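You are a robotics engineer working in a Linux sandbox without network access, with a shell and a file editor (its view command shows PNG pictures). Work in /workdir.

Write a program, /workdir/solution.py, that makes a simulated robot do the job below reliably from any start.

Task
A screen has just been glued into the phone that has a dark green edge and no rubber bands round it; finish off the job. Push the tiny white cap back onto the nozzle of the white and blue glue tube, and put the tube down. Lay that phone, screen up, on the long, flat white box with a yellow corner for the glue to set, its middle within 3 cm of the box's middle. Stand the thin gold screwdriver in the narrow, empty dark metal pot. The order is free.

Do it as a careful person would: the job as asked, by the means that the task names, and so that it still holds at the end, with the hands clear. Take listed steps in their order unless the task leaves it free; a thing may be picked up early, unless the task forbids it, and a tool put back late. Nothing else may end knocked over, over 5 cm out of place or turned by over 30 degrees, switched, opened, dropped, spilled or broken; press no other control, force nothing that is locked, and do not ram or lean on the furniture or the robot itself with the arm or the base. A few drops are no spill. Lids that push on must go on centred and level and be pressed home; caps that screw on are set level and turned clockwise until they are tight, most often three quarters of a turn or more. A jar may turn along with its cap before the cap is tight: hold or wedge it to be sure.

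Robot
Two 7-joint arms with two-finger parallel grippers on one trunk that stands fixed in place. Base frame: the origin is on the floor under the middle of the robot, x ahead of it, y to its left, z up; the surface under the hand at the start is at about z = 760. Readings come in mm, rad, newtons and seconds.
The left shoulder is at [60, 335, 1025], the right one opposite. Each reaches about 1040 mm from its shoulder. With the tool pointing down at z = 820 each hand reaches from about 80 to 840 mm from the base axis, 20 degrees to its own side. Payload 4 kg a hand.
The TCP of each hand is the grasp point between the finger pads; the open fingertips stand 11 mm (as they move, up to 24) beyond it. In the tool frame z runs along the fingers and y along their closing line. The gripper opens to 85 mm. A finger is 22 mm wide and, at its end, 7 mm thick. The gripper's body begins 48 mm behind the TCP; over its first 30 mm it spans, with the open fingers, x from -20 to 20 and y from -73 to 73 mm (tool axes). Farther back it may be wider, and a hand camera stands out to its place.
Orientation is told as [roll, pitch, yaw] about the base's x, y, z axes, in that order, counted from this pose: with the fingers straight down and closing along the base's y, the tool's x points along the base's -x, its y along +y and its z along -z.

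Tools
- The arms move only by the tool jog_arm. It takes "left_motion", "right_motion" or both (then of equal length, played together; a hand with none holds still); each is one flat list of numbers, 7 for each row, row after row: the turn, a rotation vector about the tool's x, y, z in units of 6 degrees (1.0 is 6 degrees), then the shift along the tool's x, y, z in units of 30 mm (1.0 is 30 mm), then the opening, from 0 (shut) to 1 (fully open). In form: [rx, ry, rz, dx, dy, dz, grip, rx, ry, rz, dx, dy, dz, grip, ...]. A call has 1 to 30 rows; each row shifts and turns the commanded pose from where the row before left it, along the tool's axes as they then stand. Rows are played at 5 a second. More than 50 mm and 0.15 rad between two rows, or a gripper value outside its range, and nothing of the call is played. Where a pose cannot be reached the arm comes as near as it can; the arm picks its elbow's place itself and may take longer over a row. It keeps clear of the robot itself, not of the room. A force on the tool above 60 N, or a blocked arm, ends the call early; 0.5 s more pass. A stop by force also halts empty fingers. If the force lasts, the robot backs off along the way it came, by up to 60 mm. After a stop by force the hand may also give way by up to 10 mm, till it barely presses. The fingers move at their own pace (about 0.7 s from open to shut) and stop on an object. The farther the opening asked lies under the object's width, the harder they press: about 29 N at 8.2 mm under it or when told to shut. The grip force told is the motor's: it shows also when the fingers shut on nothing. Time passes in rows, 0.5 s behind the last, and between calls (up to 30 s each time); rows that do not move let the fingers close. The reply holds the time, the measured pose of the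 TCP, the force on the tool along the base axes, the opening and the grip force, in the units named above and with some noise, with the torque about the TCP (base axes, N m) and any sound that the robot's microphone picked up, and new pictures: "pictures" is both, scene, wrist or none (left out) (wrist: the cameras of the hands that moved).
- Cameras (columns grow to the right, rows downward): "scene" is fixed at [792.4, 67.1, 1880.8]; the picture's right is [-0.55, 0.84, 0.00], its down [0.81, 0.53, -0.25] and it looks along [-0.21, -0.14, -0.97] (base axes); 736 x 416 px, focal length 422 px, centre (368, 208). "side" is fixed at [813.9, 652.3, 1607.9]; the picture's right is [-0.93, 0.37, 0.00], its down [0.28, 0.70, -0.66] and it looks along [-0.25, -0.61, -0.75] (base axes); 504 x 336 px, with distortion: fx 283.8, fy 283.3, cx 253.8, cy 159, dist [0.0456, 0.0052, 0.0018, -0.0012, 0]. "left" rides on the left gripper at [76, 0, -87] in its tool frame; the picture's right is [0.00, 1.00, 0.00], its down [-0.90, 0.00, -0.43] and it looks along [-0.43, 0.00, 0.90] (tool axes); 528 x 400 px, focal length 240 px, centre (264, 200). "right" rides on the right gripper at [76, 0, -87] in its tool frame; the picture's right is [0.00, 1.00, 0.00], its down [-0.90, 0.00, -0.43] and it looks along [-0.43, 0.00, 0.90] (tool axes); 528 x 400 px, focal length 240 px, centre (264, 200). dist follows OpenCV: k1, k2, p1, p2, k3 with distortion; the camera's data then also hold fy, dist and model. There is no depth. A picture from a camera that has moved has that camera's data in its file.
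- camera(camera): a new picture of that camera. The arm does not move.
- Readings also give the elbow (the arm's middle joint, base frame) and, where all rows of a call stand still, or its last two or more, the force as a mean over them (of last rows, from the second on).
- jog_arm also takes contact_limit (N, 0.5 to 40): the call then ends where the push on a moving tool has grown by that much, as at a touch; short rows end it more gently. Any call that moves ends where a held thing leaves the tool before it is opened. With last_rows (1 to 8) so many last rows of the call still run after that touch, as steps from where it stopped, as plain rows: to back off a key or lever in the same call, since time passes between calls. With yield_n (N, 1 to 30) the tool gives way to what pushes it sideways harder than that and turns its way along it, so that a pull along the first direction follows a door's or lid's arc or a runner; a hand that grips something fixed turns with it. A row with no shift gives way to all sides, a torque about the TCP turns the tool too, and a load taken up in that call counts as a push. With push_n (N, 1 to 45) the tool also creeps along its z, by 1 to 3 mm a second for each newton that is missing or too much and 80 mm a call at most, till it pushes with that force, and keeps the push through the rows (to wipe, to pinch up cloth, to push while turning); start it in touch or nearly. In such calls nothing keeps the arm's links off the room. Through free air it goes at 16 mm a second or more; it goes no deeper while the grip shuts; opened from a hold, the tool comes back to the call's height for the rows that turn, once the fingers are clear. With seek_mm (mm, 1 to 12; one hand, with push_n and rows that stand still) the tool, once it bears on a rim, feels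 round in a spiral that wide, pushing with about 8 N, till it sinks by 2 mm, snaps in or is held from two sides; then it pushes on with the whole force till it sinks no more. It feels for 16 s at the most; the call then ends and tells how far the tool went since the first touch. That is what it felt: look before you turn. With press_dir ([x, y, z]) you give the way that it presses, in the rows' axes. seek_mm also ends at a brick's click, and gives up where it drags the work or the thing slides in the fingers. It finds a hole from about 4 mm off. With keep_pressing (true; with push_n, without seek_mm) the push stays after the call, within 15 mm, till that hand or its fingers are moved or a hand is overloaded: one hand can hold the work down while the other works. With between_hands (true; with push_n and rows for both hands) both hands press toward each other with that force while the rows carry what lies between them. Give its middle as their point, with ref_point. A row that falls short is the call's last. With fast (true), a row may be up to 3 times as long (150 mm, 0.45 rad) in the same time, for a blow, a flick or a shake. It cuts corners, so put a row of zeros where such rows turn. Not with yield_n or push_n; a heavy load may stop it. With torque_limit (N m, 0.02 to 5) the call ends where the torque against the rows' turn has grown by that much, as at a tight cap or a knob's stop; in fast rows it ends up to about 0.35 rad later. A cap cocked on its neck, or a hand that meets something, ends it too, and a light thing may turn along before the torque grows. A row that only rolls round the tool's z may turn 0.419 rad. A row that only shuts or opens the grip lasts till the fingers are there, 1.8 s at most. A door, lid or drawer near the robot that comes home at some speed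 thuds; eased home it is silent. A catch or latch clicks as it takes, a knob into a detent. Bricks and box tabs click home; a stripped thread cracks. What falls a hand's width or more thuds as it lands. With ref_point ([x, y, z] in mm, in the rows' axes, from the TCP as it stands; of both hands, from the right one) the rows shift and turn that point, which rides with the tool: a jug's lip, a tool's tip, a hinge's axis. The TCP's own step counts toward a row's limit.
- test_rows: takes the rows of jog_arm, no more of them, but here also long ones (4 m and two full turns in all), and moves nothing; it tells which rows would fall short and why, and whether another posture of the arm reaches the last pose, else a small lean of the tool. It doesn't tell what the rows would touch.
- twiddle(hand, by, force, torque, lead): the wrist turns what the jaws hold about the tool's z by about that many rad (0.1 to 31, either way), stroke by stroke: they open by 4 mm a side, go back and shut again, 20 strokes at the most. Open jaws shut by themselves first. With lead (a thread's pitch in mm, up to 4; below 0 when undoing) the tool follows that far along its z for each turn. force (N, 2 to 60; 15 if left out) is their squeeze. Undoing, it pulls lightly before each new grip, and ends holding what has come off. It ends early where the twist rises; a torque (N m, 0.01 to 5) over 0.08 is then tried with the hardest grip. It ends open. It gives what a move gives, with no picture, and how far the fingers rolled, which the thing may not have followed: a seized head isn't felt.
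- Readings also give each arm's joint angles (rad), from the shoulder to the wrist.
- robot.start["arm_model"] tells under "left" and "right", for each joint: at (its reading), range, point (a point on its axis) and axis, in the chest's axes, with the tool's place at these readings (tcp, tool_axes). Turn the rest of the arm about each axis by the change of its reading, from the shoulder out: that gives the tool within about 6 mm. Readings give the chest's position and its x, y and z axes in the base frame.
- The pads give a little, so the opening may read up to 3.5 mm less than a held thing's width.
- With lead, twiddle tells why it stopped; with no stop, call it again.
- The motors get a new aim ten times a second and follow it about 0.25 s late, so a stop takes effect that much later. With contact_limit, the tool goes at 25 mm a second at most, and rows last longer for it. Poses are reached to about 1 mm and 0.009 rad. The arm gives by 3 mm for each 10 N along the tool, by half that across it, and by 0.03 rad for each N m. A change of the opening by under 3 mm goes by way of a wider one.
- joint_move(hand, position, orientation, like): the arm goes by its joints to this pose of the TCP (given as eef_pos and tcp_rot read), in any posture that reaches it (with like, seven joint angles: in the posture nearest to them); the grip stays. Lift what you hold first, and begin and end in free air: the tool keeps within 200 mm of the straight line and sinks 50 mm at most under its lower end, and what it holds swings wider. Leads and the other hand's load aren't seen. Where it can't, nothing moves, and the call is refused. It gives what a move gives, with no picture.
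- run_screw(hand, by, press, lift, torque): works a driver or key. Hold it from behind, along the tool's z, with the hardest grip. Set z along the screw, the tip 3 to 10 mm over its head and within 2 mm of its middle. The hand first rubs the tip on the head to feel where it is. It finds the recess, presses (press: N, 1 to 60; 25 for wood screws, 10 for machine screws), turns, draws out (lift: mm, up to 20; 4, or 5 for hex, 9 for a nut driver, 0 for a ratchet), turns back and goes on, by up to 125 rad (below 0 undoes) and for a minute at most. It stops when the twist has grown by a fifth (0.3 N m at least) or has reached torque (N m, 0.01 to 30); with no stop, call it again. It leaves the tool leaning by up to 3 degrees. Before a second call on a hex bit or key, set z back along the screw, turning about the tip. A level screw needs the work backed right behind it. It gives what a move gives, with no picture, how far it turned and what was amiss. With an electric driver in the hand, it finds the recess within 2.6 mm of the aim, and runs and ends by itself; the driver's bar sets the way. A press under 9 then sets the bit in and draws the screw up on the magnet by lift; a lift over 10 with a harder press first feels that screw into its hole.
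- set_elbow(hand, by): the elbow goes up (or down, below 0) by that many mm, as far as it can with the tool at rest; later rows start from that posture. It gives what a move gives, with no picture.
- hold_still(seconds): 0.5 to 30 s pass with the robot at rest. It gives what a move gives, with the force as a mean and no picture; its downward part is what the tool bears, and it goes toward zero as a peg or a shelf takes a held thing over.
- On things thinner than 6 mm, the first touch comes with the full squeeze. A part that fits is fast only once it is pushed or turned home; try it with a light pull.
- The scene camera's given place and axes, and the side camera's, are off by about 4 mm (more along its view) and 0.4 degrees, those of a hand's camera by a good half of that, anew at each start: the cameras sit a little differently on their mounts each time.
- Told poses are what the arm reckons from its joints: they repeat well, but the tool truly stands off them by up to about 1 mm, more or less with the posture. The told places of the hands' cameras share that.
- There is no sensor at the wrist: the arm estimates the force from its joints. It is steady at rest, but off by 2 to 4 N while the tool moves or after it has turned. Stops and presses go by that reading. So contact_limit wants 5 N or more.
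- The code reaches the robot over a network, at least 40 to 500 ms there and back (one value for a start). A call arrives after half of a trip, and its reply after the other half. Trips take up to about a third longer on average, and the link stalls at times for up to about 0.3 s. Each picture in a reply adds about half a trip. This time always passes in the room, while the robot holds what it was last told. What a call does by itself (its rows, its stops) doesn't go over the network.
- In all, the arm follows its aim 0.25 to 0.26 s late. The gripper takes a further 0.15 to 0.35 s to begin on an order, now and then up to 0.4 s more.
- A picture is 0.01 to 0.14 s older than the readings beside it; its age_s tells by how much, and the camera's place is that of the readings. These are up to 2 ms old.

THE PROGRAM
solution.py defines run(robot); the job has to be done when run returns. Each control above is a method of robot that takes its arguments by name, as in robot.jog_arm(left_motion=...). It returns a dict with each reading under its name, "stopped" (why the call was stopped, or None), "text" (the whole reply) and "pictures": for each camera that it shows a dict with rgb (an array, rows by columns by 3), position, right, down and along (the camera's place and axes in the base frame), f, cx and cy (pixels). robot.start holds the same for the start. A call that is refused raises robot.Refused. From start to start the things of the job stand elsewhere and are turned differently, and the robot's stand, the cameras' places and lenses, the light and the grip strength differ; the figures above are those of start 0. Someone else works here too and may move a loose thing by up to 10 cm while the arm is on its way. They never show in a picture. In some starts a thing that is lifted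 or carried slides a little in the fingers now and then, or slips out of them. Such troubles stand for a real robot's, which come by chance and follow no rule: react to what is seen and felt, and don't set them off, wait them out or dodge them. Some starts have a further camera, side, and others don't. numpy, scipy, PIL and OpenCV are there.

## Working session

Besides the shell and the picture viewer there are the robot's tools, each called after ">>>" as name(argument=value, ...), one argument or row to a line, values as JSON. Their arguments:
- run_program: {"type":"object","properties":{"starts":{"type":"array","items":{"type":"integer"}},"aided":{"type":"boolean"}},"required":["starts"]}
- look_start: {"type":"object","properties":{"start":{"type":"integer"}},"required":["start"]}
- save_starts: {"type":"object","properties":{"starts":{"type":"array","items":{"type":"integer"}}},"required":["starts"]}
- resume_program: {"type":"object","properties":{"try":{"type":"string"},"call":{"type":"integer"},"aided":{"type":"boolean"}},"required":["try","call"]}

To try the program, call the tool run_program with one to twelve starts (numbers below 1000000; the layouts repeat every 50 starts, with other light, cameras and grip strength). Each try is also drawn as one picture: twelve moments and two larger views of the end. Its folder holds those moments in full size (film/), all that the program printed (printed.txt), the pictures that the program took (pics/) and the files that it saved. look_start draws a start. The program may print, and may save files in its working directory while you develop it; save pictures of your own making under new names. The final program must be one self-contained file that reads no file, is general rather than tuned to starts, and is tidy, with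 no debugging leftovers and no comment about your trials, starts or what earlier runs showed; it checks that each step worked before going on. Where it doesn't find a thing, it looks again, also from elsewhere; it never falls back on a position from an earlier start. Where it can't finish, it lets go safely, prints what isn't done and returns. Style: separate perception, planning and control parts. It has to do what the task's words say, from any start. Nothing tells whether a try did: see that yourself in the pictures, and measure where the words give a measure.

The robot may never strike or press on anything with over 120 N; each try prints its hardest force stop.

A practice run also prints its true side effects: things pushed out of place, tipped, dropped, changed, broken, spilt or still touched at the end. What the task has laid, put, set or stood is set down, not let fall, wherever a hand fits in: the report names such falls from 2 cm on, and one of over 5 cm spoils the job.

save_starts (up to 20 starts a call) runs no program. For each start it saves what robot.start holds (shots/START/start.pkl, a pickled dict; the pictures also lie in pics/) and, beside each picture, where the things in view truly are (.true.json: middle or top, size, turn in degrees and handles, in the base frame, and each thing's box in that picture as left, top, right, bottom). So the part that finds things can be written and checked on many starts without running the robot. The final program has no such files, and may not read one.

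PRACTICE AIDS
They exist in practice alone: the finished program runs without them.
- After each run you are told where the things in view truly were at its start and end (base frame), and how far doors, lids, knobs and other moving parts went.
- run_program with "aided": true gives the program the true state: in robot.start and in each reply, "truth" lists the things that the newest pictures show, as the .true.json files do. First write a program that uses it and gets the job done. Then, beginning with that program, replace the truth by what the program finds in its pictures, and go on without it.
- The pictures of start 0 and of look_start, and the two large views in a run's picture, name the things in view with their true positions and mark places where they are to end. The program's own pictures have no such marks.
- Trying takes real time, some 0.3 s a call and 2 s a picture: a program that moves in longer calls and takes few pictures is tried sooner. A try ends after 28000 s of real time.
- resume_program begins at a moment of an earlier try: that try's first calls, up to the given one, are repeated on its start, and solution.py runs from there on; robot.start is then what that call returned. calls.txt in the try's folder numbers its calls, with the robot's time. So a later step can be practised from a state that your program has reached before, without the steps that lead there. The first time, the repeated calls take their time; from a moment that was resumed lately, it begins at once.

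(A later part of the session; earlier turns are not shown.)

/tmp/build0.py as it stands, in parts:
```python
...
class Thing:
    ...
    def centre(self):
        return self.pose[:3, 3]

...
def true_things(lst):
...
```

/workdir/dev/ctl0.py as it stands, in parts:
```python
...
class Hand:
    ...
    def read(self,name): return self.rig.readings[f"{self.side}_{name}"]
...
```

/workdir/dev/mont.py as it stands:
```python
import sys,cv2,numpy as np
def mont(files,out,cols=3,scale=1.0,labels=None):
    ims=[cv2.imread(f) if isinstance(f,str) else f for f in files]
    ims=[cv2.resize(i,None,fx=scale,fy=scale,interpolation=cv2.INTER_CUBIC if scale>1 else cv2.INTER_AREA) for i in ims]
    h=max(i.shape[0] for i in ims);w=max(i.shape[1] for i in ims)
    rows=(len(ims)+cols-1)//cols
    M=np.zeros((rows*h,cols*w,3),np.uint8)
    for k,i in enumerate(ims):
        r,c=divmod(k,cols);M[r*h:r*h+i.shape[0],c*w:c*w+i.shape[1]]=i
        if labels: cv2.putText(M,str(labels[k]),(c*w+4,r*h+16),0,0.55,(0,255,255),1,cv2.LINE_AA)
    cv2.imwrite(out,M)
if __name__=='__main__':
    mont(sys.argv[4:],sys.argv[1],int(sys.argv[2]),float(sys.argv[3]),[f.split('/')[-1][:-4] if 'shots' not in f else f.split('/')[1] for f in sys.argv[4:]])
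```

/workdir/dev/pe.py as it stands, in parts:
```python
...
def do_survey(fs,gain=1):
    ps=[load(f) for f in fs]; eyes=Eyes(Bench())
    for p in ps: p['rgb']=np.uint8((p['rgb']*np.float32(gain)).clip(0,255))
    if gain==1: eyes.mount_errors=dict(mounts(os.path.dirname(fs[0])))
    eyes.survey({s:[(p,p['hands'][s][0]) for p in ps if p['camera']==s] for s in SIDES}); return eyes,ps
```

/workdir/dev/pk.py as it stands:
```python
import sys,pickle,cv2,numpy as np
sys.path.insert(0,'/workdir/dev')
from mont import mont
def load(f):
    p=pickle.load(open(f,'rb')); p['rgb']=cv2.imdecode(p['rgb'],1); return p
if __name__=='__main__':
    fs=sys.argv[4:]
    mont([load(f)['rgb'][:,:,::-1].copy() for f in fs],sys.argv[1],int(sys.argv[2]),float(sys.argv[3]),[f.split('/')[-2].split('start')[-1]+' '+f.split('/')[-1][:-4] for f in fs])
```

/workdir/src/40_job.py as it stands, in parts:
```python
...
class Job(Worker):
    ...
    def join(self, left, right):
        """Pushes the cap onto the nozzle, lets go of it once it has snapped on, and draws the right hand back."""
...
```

```bash
cd /workdir; cat src/22_plan.py
```

```text
@functools.lru_cache(maxsize=64)
def hand_points(gap):
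    """Points that fill the finger pads, and points that fill the rest of the hand."""
    clouds = []
    for part in hand_parts(gap):
        for axis in range(3):
            near, far = part.take(0, axis), part.take(1, axis)
            count = 2 + int(np.linalg.norm(far - near, axis=-1).max() / (6 if len(clouds) < 2 else 16))
            part = np.linspace(near, far, count, axis=axis)
        clouds.append(part.reshape(-1, 3))
    return np.vstack(clouds[:2]), np.vstack(clouds[2:])


def hand_boxes(tool, gap):
    """A hand as obstacles for the other one."""
    bounds = [(part.min((0, 1, 2)), part.max((0, 1, 2))) for part in hand_parts(gap)]
    return [Thing("hand", tool @ frame((low + high) / 2), tuple(high - low)) for low, high in bounds]


def leaning(yaw, lean):
    """The tool pointing down and leaning towards this heading, with its camera on that side."""
    return axes_from(heading(yaw) * np.sin(lean) - Z * np.cos(lean), heading(yaw))


def pinch_pose(spot, yaw, lean, width, lowest):
    """The tool pose whose pads hold the spot squarely, with the fingertips ending at the height lowest."""
    rotation, slope = leaning(yaw, lean), max(abs(lean), 1e-3)
    depth = spot[2] - lowest
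    towards = np.sign(lean) if lean else 1.0
    middle = (min(22 * np.cos(slope), depth / np.tan(slope)) - depth * np.tan(slope)) / 2
    corner = spot - heading(yaw) * towards * middle - Z * depth
    return frame(corner - rotation @ [-11 * towards, 0, finger_reach(width)], rotation)


@dataclass
class Grip:
    """How a kind of thing is held: its width there, the range of gaps that mean it is held, the opening to come
    with, and the fingertips' height over its support."""
    width: float
    least: float
    most: float
    opening: float
    floor: float


# Thin things are taken with the fingertips aimed this far up, so that they surely rest on the bench.
TOUCH_DOWN = -2.3
GRIPS = {"tube": Grip(35, 15, 45, 56, -0.3), "cap": Grip(10.5, 4, 14, 24, 1.0),
         "driver": Grip(7, 2.5, 12, 26, TOUCH_DOWN), "phone": Grip(74, 60, 79, 85, -0.3)}
HOVER = 60.0
# How far before its seat the cap is held for a last look.
STANDOFF = 50.0


@dataclass
class Grasp:
    side: str
    tool: np.ndarray
    thing: Thing
    cost: float

    def tool_for(self, thing_pose):
        return thing_pose @ np.linalg.inv(self.thing.pose) @ self.tool

    def load(self, thing, tool):
        """The thing in the tool frame after the fingers, really standing at tool, have centred and squared it."""
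        pose = np.linalg.inv(self.tool) @ self.thing.pose
        pose[[0, 2], 3] = apply(np.linalg.inv(tool), thing.centre)[[0, 2]]
        return thing.at(pose)


@dataclass
class Push:
    side: str
    start: np.ndarray
    way: np.ndarray
    outcome: Thing


class Planner:
    """Chooses grasps, places and paths that the arms reach and that keep clear of what is on the bench."""

    REACH = 715.0
    HAND_LENGTH = 309.5
    SIDE_LIMIT = 650.0

    def __init__(self, kinematics, bench):
        self.kinematics, self.bench = kinematics, bench

    def among(self, obstacles):
        """The planner for the same bench with these further things around."""
        return Planner(self.kinematics, replace(self.bench, clutter=self.bench.clutter + obstacles))

    def without(self, name):
        """The planner for the same bench once this thing has been taken away."""
        things = {key: thing for key, thing in self.bench.things.items() if key != name}
        return Planner(self.kinematics, replace(self.bench, things=things))

    def clearance(self, tool, gap, ignore=(), load=None, side_limit=SIDE_LIMIT):
        """The least distance from the hand, and from points that it carries, to the things around."""
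        pads, body = (apply(tool, cloud) for cloud in hand_points(gap))
        points = np.vstack([pads, body] + ([] if load is None else [apply(tool, load)]))
        if np.abs(points[:, 1]).max() > side_limit:
            return -np.inf
        return min(self.bench.distance(points, ignore), 2 * (body[:, 2].min() - BENCH_Z - TOUCH_DOWN))

    def costs(self, side, tools, gap, ignore=(), rise=HOVER, least=5.0):
        """What each tool pose costs, coming down on it from this much higher; infinite where it can't be taken."""
        tools = np.array(tools)
        raised = tools.copy()
        raised[:, 2, 3] += rise
        joints, margin = self.kinematics[side].solve(np.concatenate([tools, raised]))
        margin = np.minimum(margin, 2.75 - np.abs(joints[:, 6])).reshape(2, -1).min(0)
        crossing = -OUTWARD[side] * np.stack([tools[:, 1, 3], tools[:, 1, 3] - self.HAND_LENGTH * tools[:, 1, 2]])
        costs = np.full(len(tools), np.inf)
        for k in np.flatnonzero((margin > 0) & (crossing[0] < 290) & (crossing[1] < 270)):
            room = min(self.clearance(shifted(tools[k], Z * up), gap, ignore) for up in (0, 30))
            if room > least:
                costs[k] = 2 * max(0, 0.3 - margin[k]) + max(0, 20 - room) / 12 + max(0, crossing[:, k].max()) / 500
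        return costs

    def within_reach(self, side, tool):
        """The pose, drawn level towards the shoulder as far as is needed to reach it."""
        arm = tool[:3, 3] - tool[:3, 2] * self.HAND_LENGTH - self.kinematics[side].shoulder
        excess = np.linalg.norm(arm[:2]) - np.sqrt(max(self.REACH ** 2 - arm[2] ** 2, 0))
        return shifted(tool, -unit(arm * [1, 1, 0]) * max(excess, 0))

    def overhead(self, side, tool):
        """The pose, raised well over everything on the bench."""
        return self.within_reach(side, shifted(tool, Z * max(0, BENCH_Z + 230 - tool[2, 3])))

    def viewpoint(self, thing):
        """The side and the tool pose for a close look at a small thing from above, or None."""
        choices = list(itertools.product(np.radians([0, 40, -40, 80, -80]), np.radians([25.5, 40]), (175, 225)))
        tools = []
        for yaw, lean, distance in choices:
            rotation = leaning(yaw, lean)
            tools.append(frame(thing.centre - rotation @ (CAMERA_MOUNT + CAMERA_AXIS * distance), rotation))
        for side in reversed(SIDES):
            costs = self.costs(side, tools, FULL_GAP, rise=20, least=20) + np.abs(choices) @ [0.3, 1, 0.02]
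            if costs.min() < np.inf:
                return side, tools[costs.argmin()]
        return None

    @staticmethod
    def parking(side):
        return frame([440, OUTWARD[side] * 430, BENCH_Z + 240], leaning(0, 0.2))

    def route(self, side, start, joints, end, gap, load=None, ignore=()):
        """The lowest clear path between two poses that keeps the wrist within its range, or None."""
        kinematics = self.kinematics[side]
        hint = kinematics.yaw_between(joints, kinematics.solve(end)[0][0])
        cloud = np.vstack([*hand_points(gap)] + ([] if load is None else [load]))
        level = straight_path(start, end, hint)
        far = pose_gap(start, end)[0] > 60 or pose_gap(start, end)[1] > 0.3
        floor = BENCH_Z + (25 if load is not None or not far else 115)
        for lift in range(0, 161, 20):
            lows = np.array([apply(pose, cloud)[:, 2].min() for pose in level])
            path = [self.within_reach(side, shifted(pose, Z * max(0, floor + lift - low)))
                    for pose, low in zip(level, lows)]
            *rooms, first, last = (self.clearance(pose, gap, ignore, load, self.SIDE_LIMIT + 30)
                                   for pose in path + [start, end])
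            if min(rooms) > (25 if far else min(15, first - 1, last - 1)):
                return path + [end]
        return None

    def grasps(self, thing, sides, along, yaws, leans, liked_lean):
        """The grasps of a thing at a spot along its length, best first. Leans are in degrees."""
        grip, flat = GRIPS[thing.name], thing.resting(thing.centre, thing.yaw)
        floor = TOUCH_DOWN if thing.name == "cap" and not thing.upright else grip.floor
        choices = list(itertools.product(yaws, leans))
        tools = [thing.pose @ np.linalg.inv(flat.pose)
                 @ pinch_pose(flat.centre + flat.axis * along, yaw, np.radians(lean), grip.width, BENCH_Z + floor)
                 for yaw, lean in choices]
        # The fingertips may come right down on what a raised thing lies on.
        probes = [shifted(tool, Z * (4.5 - floor) * thing.raised) for tool in tools]
        found = [Grasp(side, tool, thing, cost + abs(lean - liked_lean) / 60) for side in sides
                 for tool, (_, lean), cost in zip(tools, choices, self.costs(side, probes, grip.opening, [thing.name], least=3))
                 if cost < np.inf]
        return sorted(found, key=lambda grasp: grasp.cost)

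    def middle_grasps(self, thing):
        """Any grasp across a thing, as near to its middle as there is room for."""
        yaws = thing.yaw + np.radians(range(0, 360, 45 if thing.upright else 180))
        for along in {"tube": (10, 25, -8), "driver": (-12, 6, -36), "phone": (0, 22, -22, 40, -40), "cap": (0,)}[thing.name]:
            grasps = self.grasps(thing, SIDES, along, yaws, range(-15, 51, 5), 0)
            if grasps:
                return grasps
        return []

    def tube_grasp(self, tube):
        """A grasp for the left hand that leaves the nozzle free and in its camera's view, or None."""
        return next(iter(self.grasps(tube, ["left"], -5, [tube.yaw + np.pi], range(0, 41, 5), 0)), None)

    def capping(self, cap, tube_grasp):
        """A grasp for the right hand that leaves the cap's mouth free, and the meeting that follows it, or None."""
        if cap.upright:
            choices = [(0, np.radians(range(0, 360, 15)), leans) for leans in ((0, 5, 10), (15, 20, 25, 30))]
        else:
            choices = [(-4.5, [cap.yaw + off], (0, 5, -5)) for off in (0, np.pi)]
        for along, yaws, leans in choices:
            grasps = self.without("tube").grasps(cap, ["right"], along, yaws, leans, 0)
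            if grasps and (meeting := self.meeting(tube_grasp, grasps[0])):
                return grasps[0], *meeting
        return None

    def driver_grasps(self, driver):
        """Grasps at the handle's end, with the tip in the camera's view."""
        return self.grasps(driver, SIDES, -36, [driver.yaw], range(20, 51, 5), 30)

    def placement(self, grasp, targets, ignore=(), rise=HOVER):
        """The best of the (thing's pose, cost) targets for this grasp, as (cost, thing's pose)."""
        tools = [grasp.tool_for(pose) for pose, _ in targets]
        costs = self.costs(grasp.side, tools, GRIPS[grasp.thing.name].opening, [grasp.thing.name, *ignore], rise)
        costs += [cost for _, cost in targets]
        return costs.min(), targets[costs.argmin()][0]

    def transfer(self, grasps, place):
        """The grasp that is best both for picking and for the placement that place(grasp) finds, or None."""
        totals = [grasp.cost + place(grasp)[0] for grasp in grasps]
        return grasps[int(np.argmin(totals))] if totals and min(totals) < np.inf else None

    def into_pot(self, grasp):
        pot = self.bench["pot"]
        targets = [(Thing.standing("driver", pot.centre, yaw, BENCH_Z + POT_FLOOR).pose, 0.0)
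                   for yaw in np.radians(range(0, 360, 12))]
        return self.placement(grasp, targets, ["pot"], rise=95)

    def onto_box(self, grasp):
        box = self.bench["box"]
        targets = [(Thing.lying("phone", box.centre, box.yaw + off, BENCH_Z + box.size[2]).pose,
                    1.5 * abs(wrap(off, np.pi))) for off in np.radians(range(0, 360, 6))]
        return self.placement(grasp, targets, ["box"], rise=45)

    def driver_grasp(self, driver):
        return self.transfer(self.driver_grasps(driver), self.into_pot)

    def phone_grasp(self, phone):
        on_wood = phone.centre[0] < self.bench.near_edge + Bench.DEPTH - 20
        return self.transfer(self.middle_grasps(phone), self.onto_box) if on_wood else None

    def meeting(self, tube_grasp, cap_grasp):
        """Where the cap is pushed onto the tube, as the poses of the two when joined, or None.

        It is as low, as far from the bench's edges and as near to where the cap is taken as can be.
        """
        strains, tubes, caps = stances(tube_grasp, cap_grasp)
        cap_y, ignore = cap_grasp.thing.centre[1], ["tube", "cap"]
        places = sorted(((abs(depth - Bench.DEPTH / 2) + abs(y - cap_y) / 3 + height) / 120, self.bench.near_edge + depth, y, BENCH_Z + height)
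                        for depth in (65, 100, 135, 170) for y in range(-200, 241, 55) for height in (50, 85, 130)
                        if np.hypot(self.bench.near_edge + depth - cap_grasp.thing.centre[0], y - cap_y) > 90)
        best, least = None, np.inf
        for remoteness, *mouth in places:
            move = frame(mouth)
            costs = strains + remoteness
            for side, grasp, poses, back in (("left", tube_grasp, tubes, 0), ("right", cap_grasp, caps, 0),
                                             ("right", cap_grasp, caps, STANDOFF)):
                if (hopeful := costs < least - 0.2).any():
                    tools = grasp.tool_for(move @ poses[hopeful] @ frame([-back, 0, 0]))
                    costs[hopeful] += self.costs(side, tools, GRIPS[grasp.thing.name].opening, ignore, rise=20, least=15)
            for k in np.argsort(costs)[:20]:
                if costs[k] < least - 0.2 and self.can_meet(tube_grasp, move @ tubes[k], cap_grasp, move @ caps[k]):
                    best, least = (move @ tubes[k], move @ caps[k]), costs[k]
        return best

    def can_meet(self, tube_grasp, tube_pose, cap_grasp, cap_pose):
        """Whether the left hand can wait with the tube while the right one takes the cap and brings it, staying low."""
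        tube, lifted = tube_grasp.thing.at(tube_pose), shifted(cap_grasp.tool, Z * 35)
        if min(self.bench.distance(tube.points(), ["tube", "cap"]), tube.corners()[:, 2].min() - BENCH_Z) < 12:
            return False
        gap, waiting = GRIPS["cap"].opening, [tube, *hand_boxes(tube_grasp.tool_for(tube_pose), GRIPS["tube"].width)]
        coming = np.vstack([apply(shifted(lifted, Z * up), cloud) for up in (-35, 40, 120) for cloud in hand_points(gap)])
        if Bench(clutter=waiting).distance(coming) < 35:
            return False
        end = cap_grasp.tool_for(cap_pose @ frame([-STANDOFF, 0, 0]))
        path = self.among(waiting).route("right", lifted, self.kinematics["right"].solve(lifted)[0][0], end, gap,
                                         apply(np.linalg.inv(cap_grasp.tool), cap_grasp.thing.points()), ["tube", "cap"])
        return path is not None and max(pose[2, 3] for pose in path) < max(lifted[2, 3], end[2, 3]) + 45

    @staticmethod
    def cap_tool(tube, cap_grasp, back, offset):
        """The tool pose that holds the cap's mouth in line with the nozzle, this far before its seat.

        The offset runs across the nozzle, along the finger pads.
        """
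        cap = cap_grasp.thing
        rotation = axes_from(-tube.axis, cap.pose[:3, 1]) @ axes_from(X, Y).T
        tool = cap_grasp.tool_for(frame(tube.front + tube.axis * (cap.size[0] / 2 + back), rotation))
        return shifted(tool, np.cross(tube.axis, tool[:3, 1]) * offset)

    def free_places(self, thing, yaws, near):
        """The thing as it would rest on free places of the bench, those near this point first."""
        spots = [(self.bench.near_edge + depth, y) for depth in range(70, 221, 30) for y in range(-420, 421, 30)]
        spots.sort(key=lambda spot: np.linalg.norm(spot - near[:2]))
        places = (thing.resting(spot, yaw) for spot, yaw in itertools.product(spots, yaws))
        return (place for place in places if self.bench.has_room(place, 22))

    def relocation(self, thing, suits):
        """A grasp and a free place on the bench from which the thing can be taken as suits(thing) demands."""
        grasps = self.middle_grasps(thing)
        near = 0.7 * np.array([self.bench.near_edge + 110, 0, BENCH_Z]) + 0.3 * thing.centre
        yaws = np.radians([0] if thing.upright else [45, 0, 90, 135, 180, 225, 270, 315])
        for goal in itertools.islice(self.free_places(thing, yaws, near), 200 if grasps else 0):
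            if suits(goal):
                grasp = self.transfer(grasps, lambda grasp: self.placement(grasp, [(goal.pose, 0.0)]))
                if grasp:
                    return grasp, goal
        return None

    def unblocking(self, thing):
        """The relocation of a neighbour that keeps the hands from this thing, or None."""
        for name in sorted(GRIPS.keys() & self.bench.things.keys() - {thing.name}):
            neighbour = self.bench[name]
            if neighbour.distance(thing.points()).min() < 70:
                freed = self.without(name)
                if freed.middle_grasps(thing) or freed.push(thing, freed.middle_grasps):
                    relocation = self.relocation(neighbour, lambda goal: thing.distance(goal.points()).min() > 110)
                    if relocation:
                        return relocation
        return None

    def near_home(self, grasp, home):
        """The best placement of a thing on, or just beside, the place where it used to rest."""
        targets = []
        for dx, dy, off in itertools.product((0, -18, 18), (0, -18, 18), (0, -0.2, 0.2)):
            place = home.resting(home.centre + [dx, dy, 0], home.yaw + off)
            if self.bench.distance(place.points(), [home.name]) > 8:
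                targets.append((place.pose, np.hypot(dx, dy) / 30 + 2 * abs(off)))
        return self.placement(grasp, targets) if targets else (np.inf, None)

    def anywhere(self, grasp, origin):
        """A pose in which a held thing can be put down: where it came from, or else on a free place nearby."""
        cost, pose = self.near_home(grasp, origin)
        places = self.free_places(origin, origin.yaw + np.radians([0, 45, -45, 90, -90]), grasp.thing.centre)
        while cost == np.inf:
            targets = [(place.pose, k / 20) for k, place in enumerate(itertools.islice(places, 20))]
            if not targets:
                return origin.pose
            cost, pose = self.placement(grasp, targets)
        return pose

    def push(self, thing, suits):
        """A push with shut fingers after which a lying thing suits, or else at least lies nearer or more freely."""
        def room(stage):
            return self.bench.distance(stage.points(), [thing.name])

        def merit(stage):
            return min(room(stage), 30) - max(stage.centre[0] - self.bench.near_edge - 130, 0)

        fallback, most, space = None, merit(thing) + 3, min(6, room(thing) - 1.5)
        for touches in pushing_spots(thing):
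            for distance, (touch, way) in itertools.product((25, 40, 55, 70, 90, 110), touches):
                sweep = slide(thing, touch, way * distance)
                if not all(self.bench.has_room(stage, space, margin=0) for stage in sweep):
                    continue
                done = suits(sweep[-1]) and suits(sweep[-2])
                if (done or merit(sweep[-1]) > most) and (push := self.push_from(touch, way, distance, sweep[-1])):
                    if done:
                        return push
                    fallback, most = push, merit(sweep[-1])
        return fallback

    def push_from(self, touch, across, distance, outcome):
        yaw, run_up = np.arctan2(-across[1], -across[0]), 12.0
        choices = list(itertools.product(np.radians([0, 15, -15, 30, -30]), np.radians(range(0, 51, 5))))
        tools = []
        for off, lean in choices:
            rotation = leaning(yaw + off, lean)
            corner = touch - across * (run_up + 6 * np.tan(lean) + 7 * abs(np.sin(off)))
            tools.append(frame([*corner[:2], BENCH_Z + 2] - rotation @ [-11, 0, finger_reach(0)], rotation))
        way = across * (distance + run_up)
        best, least = None, np.inf
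        for side in SIDES:
            costs = (self.costs(side, tools, 0, [outcome.name]) + [abs(off) + lean for off, lean in choices]
                     + self.costs(side, [shifted(tool, way) for tool in tools], 0, [outcome.name]))
            if costs.min() < least:
                best, least = Push(side, tools[costs.argmin()], way, outcome), costs.min()
        return best


def strain(side, tools):
    """How awkward tool poses are: tilted, pointing back or outward, the camera not looking down past the fingers."""
    camera_side, along = tools[..., :3, 0], tools[..., :3, 2]
    sight = tools[..., :3, :3] @ unit(Z * 18 - CAMERA_MOUNT)
    return (0.4 * np.arccos(-along[..., 2].clip(-1, 1)) ** 2 + 1.5 * np.maximum(-along[..., 0], 0) - 0.3 * along[..., 0]
            + np.maximum(OUTWARD[side] * along[..., 1], 0) + 1 + sight[..., 2] + 0.2 * (1 - camera_side[..., 0]))


def stances(tube_grasp, cap_grasp):
    """The easiest ways to hold the tube and the cap joined at the origin with the hands apart.

    Returns their strains, the tube's poses and the cap's poses.
    """
    spins = np.array([frame([0, 0, 0], turn(X, angle)) for angle in np.radians(range(0, 360, 15))])
    tube = frame([-SIZES["tube"][0] / 2, 0, 0])
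    left = spatial.cKDTree(apply(tube_grasp.tool_for(tube), np.vstack(hand_points(GRIPS["tube"].width))))
    right = np.vstack(hand_points(GRIPS["cap"].opening))
    seats = np.array([seat for seat in cap_seat(tube) @ spins
                      if left.query(apply(cap_grasp.tool_for(seat), right))[0].min() > 12]).reshape(-1, 4, 4)
    turns = np.concatenate([frame([0, 0, 0], turn(Z, yaw) @ turn(Y, -rise)) @ spins
                            for yaw in np.radians(range(0, 360, 30)) for rise in np.radians([0, 15, 30, 45])])
    tubes, caps = np.repeat(turns @ tube, len(seats), 0), (turns[:, None] @ seats).reshape(-1, 4, 4)
    strains = strain("left", tube_grasp.tool_for(tubes)) + strain("right", cap_grasp.tool_for(caps))
    easiest = np.argsort(strains)[:240:2]
    return strains[easiest], tubes[easiest], caps[easiest]


def pushing_spots(thing):
    """Where a thing can be touched and which way it is pushed from there: on its far side, its near side, its ends."""
    along = heading(thing.yaw) * thing.size[0] / 2
    across = heading(thing.yaw + np.pi / 2) * thing.size[1] / 2
    across *= -np.sign(across[0])
    for side in (1, -1):
        yield [(thing.centre + along * share - across * side, unit(across) * side) for share in (0.7, -0.7, 0.4, -0.4, 0)]
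    if thing.name == "phone":
        yield [(thing.centre - along * end - across * share, unit(along * end + across * share * slant))
               for end in (1, -1) for share in (0.55, -0.55) for slant in (1, 1.7)]


def slide(thing, touch, way):
    """The stages that a flat thing passes when one point of it is pushed along the bench."""
    steps = int(np.linalg.norm(way) / 8) + 1
    gyration = (0.38 * np.hypot(*thing.size[:2])) ** 2
    grabbed = apply(np.linalg.inv(thing.pose), touch)
    stages = [thing]
    for _ in range(steps):
        now = stages[-1]
        lever = now.pose[:3, :3] @ grabbed
        sideways = np.array([-lever[1], lever[0]])
        shift = np.linalg.solve(np.eye(2) + np.outer(sideways, sideways) / gyration, way[:2] / steps)
        stages.append(Thing.lying(thing.name, now.centre[:2] + shift, now.yaw + sideways @ shift / gyration))
    return stages
```

```bash
cd /workdir; cat src/40_job.py
```

```text
# ======================================================================================================
# The job
# ======================================================================================================

class Worker:
    """Looks, travels, picks and puts, and keeps the knowledge of the bench up to date while it does."""

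    # Where a hand's camera is taken to look over the bench: y on its own side, and the tool's lean in degrees.
    VIEWPOINTS = ((130, 25.5), (265, 42), (400, 25.5))
    # Each new survey is made from somewhere else.
    SURVEY_SHIFTS = ((0, 0, 0), (-10, 50, -10), (5, -55, 10), (-15, 25, -30))

    def __init__(self, robot):
        self.rig = Rig(robot)
        self.hands = self.rig.hands
        self.bench = Bench()
        self.planner = Planner(self.rig.kinematics, self.bench)
        self.eyes = Eyes(self.bench)
        self.survey_shifts = itertools.cycle(self.SURVEY_SHIFTS)
        self.origins = {}

    def survey(self):
        """Looks over the whole bench, and again from elsewhere while something is missing."""
        if any(hand.load for hand in self.hands.values()):
            raise Trouble("a hand is not free")
        if not self.bench.near_edge:
            self.eyes.find_near_edge([View(self.rig.picture("scene"))])
        shots = {side: [] for side in SIDES}
        for shift in itertools.islice(self.survey_shifts, 3):
            for side, hand in self.hands.items():
                for y, lean in self.VIEWPOINTS:
                    rotation = leaning(0, np.radians(lean))
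                    camera = np.add(shift, [self.bench.near_edge + 40, y, BENCH_Z + 345]) * [1, OUTWARD[side], 1]
                    self.travel(hand, frame(camera - rotation @ CAMERA_MOUNT, rotation))
                    shots[side].append((self.rig.picture(side), hand.pose))
                self.park(hand)
            self.eyes.survey(shots)
            if not self.bench.missing:
                return

    def look(self, hand):
        return self.eyes.view(hand.side, self.rig.picture(hand.side), hand.pose, hand.gap)

    def locate(self, name, hand):
        """The thing as the hand's camera now sees it."""
        thing = self.eyes.find_again(self.bench[name], self.look(hand))
        if thing is None:
            raise Trouble(f"the {name} is not where it was")
        self.bench.things[name] = thing
        return thing

    def inspect(self, name):
        """Takes a close look at a thing that is too small for a survey to tell which way round it lies."""
        if viewpoint := self.planner.viewpoint(self.bench[name]):
            hand = self.hand_for(viewpoint[0], FULL_GAP)
            self.travel(hand, viewpoint[1])
            self.locate(name, hand)

    def regard_load(self, hand, destination=None, other_views=()):
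        """Finds out how the held thing now sits in the fingers, and that its destination has not been moved.

        Returns the view of what lies beyond it.
        """
        view = self.look(hand)
        hand.held = find_held(hand.held, hand.pose, [view, *other_views])
        rest = view.without([hand.held])
        if destination and not self.eyes.is_still_there(self.bench[destination], rest):
            raise Trouble(f"the {destination} is not where it was")
        return rest

    def travel(self, hand, target, ignore=()):
        load = hand.load.points() if hand.load else None
        gap = hand.gap if hand.load else max(hand.gap, hand.opening)
        other = next(other for other in self.hands.values() if other is not hand)
        busy = [] if other.is_at(self.planner.parking(other.side), 30) else hand_boxes(other.pose, other.gap)
        planner = self.planner.among(busy + ([other.held] if other.load else []))
        for _ in range(2):
            path = planner.route(hand.side, hand.aim, hand.joints, target, gap, load, ignore)
            if path is None:
                raise Trouble(f"the {hand.side} hand has no clear way")
            if hand.follow(path):
                return
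            if self.rig.readings["stopped"]:
                break
            hand.follow([self.planner.overhead(hand.side, hand.aim)])
            hand.change_posture(self.planner.overhead(hand.side, target))
        raise Trouble(f"the {hand.side} arm was held up")

    def park(self, hand):
        target = self.planner.parking(hand.side)
        if not hand.is_at(target, 10):
            self.travel(hand, target)
        if hand.opening < FULL_GAP:
            hand.set_opening(FULL_GAP)
        if abs(hand.joints[2]) > 0.6:
            hand.change_posture(target)

    def hand_for(self, side, opening):
        """The hand of this side, with the other one out of its way unless that is holding something."""
        for other in self.hands.values():
            if other.side != side and not other.load:
                self.park(other)
        self.hands[side].opening = opening
        return self.hands[side]

    def pick(self, grasp):
        name, grip = grasp.thing.name, GRIPS[grasp.thing.name]
        hand = self.hand_for(grasp.side, grip.opening)
        self.travel(hand, shifted(grasp.tool, Z * HOVER))
        for height in (25, None):
            thing = self.locate(name, hand)
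            if thing.axis @ grasp.thing.axis < 0.85:
                raise Trouble(f"the {name} does not lie as it seemed to")
            tool = grasp.tool_for(thing.pose)
            if height:
                hand.move(shifted(tool, Z * height))
        hand.feel(tool)
        if not hand.is_at(tool, 5):
            raise Trouble(f"the fingers did not get down beside the {name}")
        hand.set_opening(0)
        if not grip.least < hand.gap < grip.most:
            hand.set_opening(grip.opening)
            raise Trouble(f"the fingers did not close on the {name}")
        hand.load = grasp.load(thing, hand.pose)
        self.origins[name] = self.bench.things.pop(name)
        hand.move(shifted(hand.aim, Z * 35), step=12)
        return hand

    def put(self, hand, pose, ignore=()):
        self.travel(hand, shifted(hand.grasp.tool_for(pose), Z * 28), ignore)
        self.lower(hand, pose)

    def lower(self, hand, pose, within=18):
        """Feels down until the held thing rests in this pose, lets go of it and rises."""
        thing, tool = hand.held.at(pose), hand.grasp.tool_for(pose)
        hand.feel(shifted(tool, -Z * 1.5), limit=7)
        if not hand.is_at(tool, within):
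            self.bench.clutter.append(replace(thing, name="obstacle"))
            raise Trouble(f"something is in the way of the {thing.name}")
        hand.release()
        self.bench.things[thing.name] = thing
        hand.move(shifted(hand.aim, Z * HOVER))

    def grasp_for(self, name, plan):
        """What plan(thing) finds, once the thing has been moved or drawn to where it finds something."""
        planner = self.planner
        for _ in range(6):
            if name == "cap" and not self.bench[name].upright:
                self.inspect(name)
            thing = self.bench[name]
            if grasp := plan(thing):
                return grasp
            relocation = planner.relocation(thing, plan)
            if not relocation and (push := planner.push(thing, plan if name == "phone" else planner.middle_grasps)):
                self.draw_near(push)
            elif relocation := relocation or planner.unblocking(thing):
                self.put(self.pick(relocation[0]), relocation[1].pose)
            else:
                break
        raise Trouble(f"the {name} is out of reach")

    def draw_near(self, push):
        name, hand = push.outcome.name, self.hand_for(push.side, 0)
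        self.travel(hand, shifted(push.start, Z * 25))
        hand.feel(push.start)
        if not hand.is_at(push.start, 4):
            raise Trouble(f"the fingers did not get down behind the {name}")
        hand.feel(shifted(push.start, push.way), limit=20)
        hand.move(shifted(hand.aim, -unit(push.way) * 4))
        hand.move(shifted(hand.aim, Z * HOVER))
        self.park(hand)
        self.survey()

    def recover(self, trouble):
        """Sets down whatever is held, away from where something has fallen, and parks both hands.

        A free hand makes room first, unless it is stuck. As a last resort, things are set down right where they are.
        """
        for attempt in range(6):
            if isinstance(trouble, Slip):
                self.bench.clutter.append(Thing("fallen", frame([*trouble.thing.centre[:2], BENCH_Z]), (180, 180, 24)))
            try:
                for hand in self.hands.values() if attempt else ():
                    hand.follow([self.planner.within_reach(hand.side, shifted(hand.aim, Z * 20))])
                for hand in sorted(reversed(self.hands.values()), key=lambda hand: bool(hand.load) == (attempt < 2)):
                    if hand.load and attempt < 4:
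                        self.put(hand, self.planner.anywhere(hand.grasp, self.origins[hand.load.name]))
                    elif hand.load:
                        height = hand.held.corners()[:, 2].min() - BENCH_Z
                        self.lower(hand, shifted(hand.held.pose, -Z * height), within=np.inf)
                    self.park(hand)
                return
            except Trouble as next_trouble:
                trouble = next_trouble


class Job(Worker):
    """The steps of the job, each with the test that tells whether it is done."""

    TRIES = 8
    # How the cap is tried until it goes on: how far aside, the way that the camera shows least well, and how hard.
    CAP_PUSHES = ((0, 14), (0, 17), (3, 16), (-3, 16))

    def __init__(self, robot):
        super().__init__(robot)
        self.tube_home = None

    def cap_tube(self):
        planner, left, right = self.planner, self.hands["left"], self.hands["right"]
        tube_grasp = self.grasp_for("tube", planner.tube_grasp)
        cap_grasp, tube_pose, cap_pose = self.grasp_for("cap", lambda cap: planner.capping(cap, tube_grasp))
        self.pick(tube_grasp)
        self.travel(left, left.grasp.tool_for(tube_pose))
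        self.pick(cap_grasp)
        self.travel(right, right.grasp.tool_for(cap_pose @ frame([-STANDOFF, 0, 0])))
        self.join(left, right)
        self.bench.capped = True
        self.park(right)
        self.put(left, planner.anywhere(left.grasp, self.tube_home))

    def join(self, left, right):
        """Pushes the cap onto the nozzle, lets go of it once it has snapped on, and draws the right hand back."""
        rest, standoff = left.aim, right.aim
        try:
            for offset, force in self.CAP_PUSHES:
                view = self.regard_load(right)
                self.regard_load(left, other_views=[view])
                tube = sight_nozzle(left.held, view)
                start = self.planner.cap_tool(tube, right.grasp, 18, offset)
                right.move(start, step=12)
                self.rig.sounds.clear()
                right.feel(shifted(start, -tube.axis * 54), limit=force, step=2.2)
                if "snap" not in self.rig.sounds:
                    right.follow([shifted(right.aim, tube.axis * 2)])
                if "snap" in self.rig.sounds and "pop" not in self.rig.sounds:
                    right.release()
                    return
                right.move(shifted(start, tube.axis * 26), step=12)
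                left.move(rest)
            raise Trouble("the cap would not snap onto the nozzle")
        finally:
            right.follow([standoff], step=12)

    def stand_driver(self):
        hand = self.pick(self.grasp_for("driver", self.planner.driver_grasp))
        cost, pose = self.planner.into_pot(hand.grasp)
        if cost == np.inf:
            raise Trouble("the pot is out of reach")
        self.travel(hand, shifted(hand.grasp.tool_for(pose), Z * 95))
        for destination in (None, "pot"):
            self.regard_load(hand, destination)
            tool = hand.grasp.tool_for(pose)
            hand.move(shifted(tool, Z * 80))
        hand.feel(shifted(tool, -Z * 4), limit=6)
        if not hand.is_at(tool, 15):
            raise Trouble("the screwdriver did not go down into the pot")
        self.regard_load(hand, "pot")
        hand.release()
        hand.move(shifted(hand.aim, Z * 25 - hand.aim[:3, 2] * 35), step=12)
        self.bench.potted = driver_is_in(self.bench["pot"], [self.look(hand)])
        hand.move(shifted(hand.aim, Z * 40))

    def lay_phone(self):
        hand = self.pick(self.grasp_for("phone", self.planner.phone_grasp))
        cost, pose = self.planner.onto_box(hand.grasp)
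        if cost == np.inf:
            raise Trouble("the box is out of reach")
        self.travel(hand, shifted(hand.grasp.tool_for(pose), Z * 28), ["box"])
        self.regard_load(hand, "box")
        self.lower(hand, pose)

    def return_tube(self):
        def place(grasp):
            return self.planner.near_home(grasp, self.tube_home)

        hand = self.pick(self.grasp_for("tube", lambda tube: self.planner.transfer(self.planner.middle_grasps(tube), place)))
        self.put(hand, self.planner.anywhere(hand.grasp, self.tube_home))

    def phone_is_on_box(self):
        phone, box = (self.bench.things.get(name) for name in ("phone", "box"))
        return bool(phone and box) and np.linalg.norm(phone.centre - box.centre - Z * 13) < 22

    def tube_is_home(self):
        tube, home = self.bench.things.get("tube"), self.tube_home
        return not (tube and home) or (np.linalg.norm(tube.centre - home.centre) < 38 and tube.axis @ home.axis > 0.93)

    def run(self):
        steps = {"the cap is not on the tube": (lambda: self.bench.capped, self.cap_tube),
                 "the tube is not back in its place": (self.tube_is_home, self.return_tube),
                 "the screwdriver is not in the pot": (lambda: self.bench.potted, self.stand_driver),
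                 "the phone is not on the box": (self.phone_is_on_box, self.lay_phone)}
        tries = dict.fromkeys(steps, 0)
        for hand in self.hands.values():
            if not hand.change_posture(self.planner.parking(hand.side)):
                self.park(hand)
        for _ in range(self.TRIES * len(steps)):
            try:
                self.survey()
                self.tube_home = self.tube_home or self.bench.things.get("tube")
                pending = [fault for fault, (done, _) in steps.items() if not done() and tries[fault] < self.TRIES]
                if not pending:
                    break
                for fault in sorted(pending, key=lambda fault: tries[fault] // 3):
                    done, step = steps[fault]
                    if not done():
                        tries[fault] += 1
                        step()
                for hand in self.hands.values():
                    self.park(hand)
            except Trouble as trouble:
                print(f"Trying again: {trouble}.")
                self.recover(trouble)
        faults = [fault for fault, (done, _) in steps.items() if not done()]
        print("Not done: " + "; ".join(faults) + "." if faults else "The job is done.")


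def run(robot):
    Job(robot).run()
```

```bash
cd /workdir; cat /tmp/t10.py; echo ------; cat dev/pe.py; echo -----; cat dev/ts.sh; echo ----; cat dev/build.sh; echo; cat dev/log.py; ls runs | tail -30
```

```text
exec(open('dev/pe.py').read())
for r in sys.argv[1:]:
  for r in sorted(glob.glob('runs/'+r)):
    fs=[f for f in sorted(glob.glob(r+'/*survey_*.pkl')) if 'scene' not in f]; out=[]
    for i in range(0,min(len(fs),30 if '31' in r else 6),6):
        vs=[getview(f) for f in fs[i:i+6]]; t0=time.time(); ne=vs[-1].p['near_edge']
        tr=vs[-1].truth; vs=[v.without([tr['box']]) for v in vs]
        p=phone_beyond(vs,ne+272); n=NOTES[-1]; t=tr['phone']
        out.append(f"d{t.centre[0]-ne:.0f} {'FOUND' if p else '-'} err {(n[1].centre-t.centre)[:2].round()} {np.degrees(wrap(n[1].yaw-t.yaw,np.pi)):.0f} s{n[2]:.2f} {time.time()-t0:.1f}s")
    print(r[5:],' | '.join(out))
------
"""offline perception helpers"""
import sys,glob,pickle,os,time
sys.path.insert(0,'/workdir/dev')
import numpy as np,cv2
from mont import mont
from pk import load
_src=''.join(open(f).read() for f in sorted(glob.glob('/workdir/src/*.py'))+['/workdir/dev/truth.py'])
open('/tmp/build%d.py'%(os.getpid()%2),'w').write(_src); exec(compile(_src,'/tmp/build%d.py'%(os.getpid()%2),'exec'))
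RUNS=sorted(glob.glob('/workdir/runs/013_start*')+glob.glob('/workdir/runs/016_start*'))
def intool(p):
    T=p['hands'][p['camera']][0]; q=dict(p); q['position']=apply(np.linalg.inv(T),p['position'])
    for k in('right','down','along'): q[k]=np.array(p[k])@T[:3,:3]
    return q
def draw(view,parts,img=None,sc=1,col=(0,255,0),hid=()):
    if img is None: img=cv2.resize(np.uint8(255*(view.image[:,:,::-1]/255).clip(0,1)**0.8),None,fx=sc,fy=sc,interpolation=cv2.INTER_CUBIC)
    pts,_=view.outline(parts,hid)
    for u in (view.project(pts)+0.5)*sc-0.5: cv2.circle(img,(int(round(u[0])),int(round(u[1]))),0 if sc<3 else 1,col,-1)
    return img
_ME={}
def mounts(r):
    f=f'{r}/mount.npy'
    if r not in _ME:
        if not os.path.exists(f):
            np.save(f,[mount_error([(p,p['hands'][s][0]) for p in map(load,sorted(glob.glob(f'{r}/*survey_{s}.pkl'))[:3])]) for s in SIDES])
        _ME[r]=dict(zip(SIDES,np.load(f)))
    return _ME[r]
def getview(f):
    p=load(f); c=p['camera']
    v=View(p) if c=='scene' else View(p,*p['hands'][c][:2],mounts(os.path.dirname(f))[c])
    v.p=p; v.truth=true_things(p['truth'].values())[0]; v.name=f.split('start')[-1][:-4]; return v
def crop(view,parts,sc,size,others=()):
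    img=draw(view,parts,sc=sc)
    for o in others: img=draw(view,o,img,sc,(0,0,255))
    c=((view.project(np.vstack(parts)).min(0)+view.project(np.vstack(parts)).max(0))/2+0.5)*sc
    return cv2.getRectSubPix(img,size,(float(c[0]),float(c[1])))
def world(t): return [apply(t.pose,p) for p in SHAPES[t.name]]
NOTES=[]
def NOTE(*a): NOTES.append(a)
def surveys(r):
    fs=sorted(glob.glob(f'{r}/*survey_*.pkl'),key=lambda f:int(os.path.basename(f)[:3]))
    return [fs[i:i+7] for i in range(0,len(fs)-6,7)]
def do_survey(fs,gain=1):
    ps=[load(f) for f in fs]; eyes=Eyes(Bench())
    for p in ps: p['rgb']=np.uint8((p['rgb']*np.float32(gain)).clip(0,255))
    if gain==1: eyes.mount_errors=dict(mounts(os.path.dirname(fs[0])))
    eyes.survey({s:[(p,p['hands'][s][0]) for p in ps if p['camera']==s] for s in SIDES}); return eyes,ps
-----
export OMP_NUM_THREADS=1 OPENBLAS_NUM_THREADS=1; rm -f /tmp/ts_$1_*; python3 dev/ts.py $1 0 2 $2 & python3 dev/ts.py $1 1 2 $2; wait; python3 dev/tsr.py $1
----
cat src/*.py dev/truth.py dev/log.py $1 > solution.py



# ---- dev only: logging and picture saving
import os,sys,time,traceback
LOGF=None; TRUTH={}; STATE=dict(n=0,job=None,tag='')
def log(*a):
    print(*a,file=LOGF,flush=True)
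def true_of(name):
    return next((t for t in TRUTH.values() if NAMES.get(t['name'])==name),None)
def off(thing):
    t=true_of(thing.name)
    if not t: return f"{thing.centre.round()}"
    tt=true_things([t])[0][thing.name]
    return f"{thing.centre.round()} err {(thing.centre-t['centre']).round(1)} yaw {np.degrees(thing.yaw):.0f}/{np.degrees(tt.yaw):.0f} tilt {np.degrees(np.arccos(min(1,thing.pose[2,2]))):.0f}/{t.get('tilt')}"
def NOTE(key,thing,*nums):
    if sys._getframe(1).f_code.co_name!='search' and LOGF: log('     .',sys._getframe(1).f_code.co_name,key,off(thing),*[round(float(n),2) for n in nums[:3]])
def true_axis(t,belief):
    y,ti=np.radians([t['yaw'],t['tilt']])
    return max([heading(y+s*np.pi/2)*np.sin(ti)+Z*u*np.cos(ti) for s in (1,-1) for u in (1,-1)],key=lambda a:a@belief+0*a[2])
def miss(job):
    L,R=job.hands['left'],job.hands['right']; t,c=true_of('tube'),true_of('cap')
    if not(L.load and R.load and t and c): return ''
    def ax(t,b,sg):
        y,ti=np.radians([t['yaw'],t['tilt']])
        return max([heading(y+s*np.pi/2)*np.sin(ti)+sg*Z*np.cos(ti) for s in (1,-1)],key=lambda a:a@b)
    ta=ax(t,L.held.axis,1); ca=ax(c,R.held.axis,-1)
    d=np.array(c['centre'])+9*ca-np.array(t['centre'])-51*ta
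    if np.linalg.norm(d)>70: return ''
    y=unit(R.pose[:3,1]-ta*(ta@R.pose[:3,1]))
    return f" MISS {np.array([d@np.cross(ta,y),d@y,d@ta]).round(1)} ang {np.degrees(np.arccos(min(1,-ta@ca))):.0f}"
_run=run
def run(robot):
    global LOGF
    LOGF=open('log.txt','w')
    for t in robot.start.get('truth',[]) or []: TRUTH[t['name']]=t
    job=Job(robot); STATE['job']=job; rig=job.rig; call=rig.call
    def logged(control,**a):
        r=call(control,**a)
        for t in r.get('truth',[]) or []: TRUTH[t['name']]=t
        if control!='camera':
            h=[s for s in SIDES if s+'_motion' in a or a.get('hand')==s]
            extra=[l[:150] for l in r['text'].split('\n') if not l.startswith(('left_','right_','chest','time_s','left joints','right joints'))]
            if not h: log(f"  {r['time_s']:.0f} {control}",*extra)
            for s in h:
                H=job.hands[s]; inh=''
                for G in job.hands.values():
                    t=G.load and true_of(G.load.name)
                    if t and t in (r.get('truth') or []): inh+=f" [{G.load.name} {(apply(np.linalg.inv(G.pose),t['centre'])-G.load.centre).round(0)} y{t['yaw']} t{t['tilt']}]"
                log(f"  {r['time_s']:.0f} {s[0]} {control[:4]} {H.pose[:3,3].round(1)} gap {H.gap} F {H.reading('wrist_force')} q {H.joints.round(1)}",inh+miss(job),*extra)
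        return r
    rig.call=logged
    pic=rig.picture
    def picture(c):
        p0=pic(c); p=dict(p0); p['truth']=dict(TRUTH); p['hands']={s:(h.pose,h.gap,h.load and (h.load.name,h.load.pose)) for s,h in job.hands.items()}
        p['rgb']=cv2.imencode('.png',p['rgb'])[1]; p['camera']=c; p['near_edge']=job.bench.near_edge
        p['bench']={n:t.pose for n,t in job.bench.things.items()}
        fr=sys._getframe(1)
        if fr.f_code.co_name=='look': fr=fr.f_back
        nm=fr.f_code.co_name; tag={'locate':'check'}.get(nm,nm)+(fr.f_locals['name'] if nm=='locate' else fr.f_locals['hand'].load.name if nm=='regard_load' else '')
        pickle.dump(p,open(f"{STATE['n']:03d}_{tag}_{c}.pkl",'wb')); log('   pic',STATE['n'],tag,c); STATE['n']+=1
        return p0
    rig.picture=picture
    for nm in ('pick','put','draw_near','recover','cap_tube','stand_driver','lay_phone','return_tube','survey','join','inspect'):
        def wrapf(nm=nm,f=getattr(job,nm)):
            def g(*a,**k):
                d=''
                if nm=='pick': d=f"{a[0].thing.name} {a[0].side} lean {np.degrees(np.arccos(-a[0].tool[2,2])):.0f}"
                if nm=='recover': d=str(a[0])
                if nm=='holds': l0=a[0].pose
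                log(nm.upper(),d); r=f(*a,**k)
                if nm=='holds': log('HOLDS',r,rig.sounds)
                if nm=='survey':
                    b=job.bench; log('   = edge',b.near_edge,'capped',b.capped,'potted',b.potted,'missing',b.missing,'clutter',len(b.clutter),'mount',{s:e.round(1).tolist() for s,e in job.eyes.mount_errors.items()})
                    for t in b.things.values(): log('   =',t.name,off(t))
                return r
            return g
        setattr(job,nm,wrapf())
    if 'hook' in globals(): hook(job)
    try: job.run()
    except Exception as e:
        log(traceback.format_exc()); print('CRASH',repr(e)[:100])
021_start18
021_start19
021_start23
021_start27
021_start8
022_start8
023_start23
024_start27
025_start16
025_start2
025_start21
025_start23
025_start27
025_start29
025_start30
025_start31
025_start32
025_start33
026_start2
026_start21
026_start29
026_start30
026_start31
026_start50
026_start51
026_start53
026_start54
026_start55
026_start57
026_start58
```

```bash
cd /workdir; export OMP_NUM_THREADS=1 OPENBLAS_NUM_THREADS=1; (python3 /tmp/t10.py "025*" 026_start53 026_start29 > /tmp/o10.txt 2>&1 &) ; cat > /tmp/t11.py <<'E'
exec(open('dev/pe.py').read())
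for r in sys.argv[1:]:
  for r in sorted(glob.glob('runs/'+r)):
    fs=[f for f in sorted(glob.glob(r+'/*survey_*.pkl')) if 'scene' not in f]
    for i in range(0,min(len(fs),30),6):
        t0=time.time()
        eyes,ps=do_survey(fs[i:i+6]); tr=true_things(ps[-1]['truth'].values())[0]
        b=eyes.bench
        print(r[5:],i,f'{time.time()-t0:.0f}s',' '.join(f"{n}:{(t.centre-tr[n].centre).round().astype(int)}" for n,t in b.things.items() if n in tr),'missing',b.missing, 'phone',tr['phone'].centre.round(),flush=True)
E
python3 /tmp/t11.py 026_start53 025_start31; cat /tmp/o10.txt
```

```text
026_start53 0 13s box:[2 1 0] phone:[1 0 0] tube:[2 1 0] pot:[-1  1  0] driver:[1 0 0] cap:[1 1 0] missing [] phone [626. 188. 764.]
026_start53 6 12s box:[2 1 0] phone:[1 0 0] tube:[1 2 0] pot:[0 1 0] missing ['driver'] phone [626. 188. 764.]
026_start53 12 12s box:[2 1 0] phone:[1 1 0] tube:[1 1 0] pot:[0 2 0] missing ['driver'] phone [626. 188. 764.]
026_start53 18 16s box:[2 1 0] phone:[0 1 0] tube:[1 2 0] pot:[0 1 0] missing ['driver'] phone [696. 232. 777.]
026_start53 24 15s box:[2 1 0] phone:[1 0 0] tube:[1 1 0] pot:[-1  0  0] missing ['driver'] phone [696. 232. 777.]
025_start31 0 13s box:[ 1 -1  0] phone:[2 0 0] tube:[3 1 0] pot:[ 2 -1  0] driver:[ 0 -3  0] cap:[2 0 0] missing [] phone [829.  99. 764.]
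025_start31 6 12s box:[1 0 0] phone:[4 0 0] tube:[3 1 0] pot:[ 2 -1  0] missing ['driver'] phone [867.  48. 764.]
025_start31 12 13s box:[2 0 0] phone:[4 0 0] tube:[3 0 0] pot:[ 1 -1  0] missing ['driver'] phone [867.  48. 764.]
025_start31 18 13s box:[1 0 0] phone:[4 0 0] tube:[3 1 0] pot:[ 2 -2  0] missing ['driver'] phone [867.  48. 764.]
025_start31 24 14s box:[ 1 -1  0] phone:[4 0 0] tube:[3 0 0] pot:[ 2 -1  0] missing ['driver'] phone [867.  48. 764.]
025_start16 d65 - err [ 411. -521.] 85 s0.07 2.6s
025_start2 d217 - err [ 1. -1.] 0 s0.43 2.5s
025_start21 d254 - err [ 4. -1.] 0 s0.50 2.5s
025_start23 d233 - err [1. 0.] 0 s0.44 2.4s
025_start27 d258 - err [0. 1.] 0 s0.48 2.4s
025_start29 d236 - err [2. 0.] 0 s0.43 2.4s
025_start30 d174 - err [0. 0.] 0 s0.37 2.4s
025_start31 d264 - err [2. 1.] 0 s0.46 2.5s | d296 FOUND err [4. 0.] -1 s0.55 2.5s | d298 FOUND err [4. 0.] -1 s0.50 2.4s | d298 FOUND err [4. 0.] -1 s0.58 2.4s | d298 FOUND err [4. 0.] -1 s0.54 2.5s
025_start32 d100 - err [-6.  0.] 0 s0.20 2.5s
025_start33 d225 - err [1. 0.] 0 s0.47 2.5s
026_start53 d59 - err [283. 340.] -13 s0.18 2.5s
026_start29 d236 - err [4. 0.] 0 s0.39 2.6s
```

```bash
cd /workdir; cp -r src /tmp/src_0900; sh dev/build.sh; python3 -c "import ast;ast.parse(open('solution.py').read())"; (sh dev/ts.sh first > /tmp/ts_first.txt 2>&1 &)
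```

```text
(no output)
```

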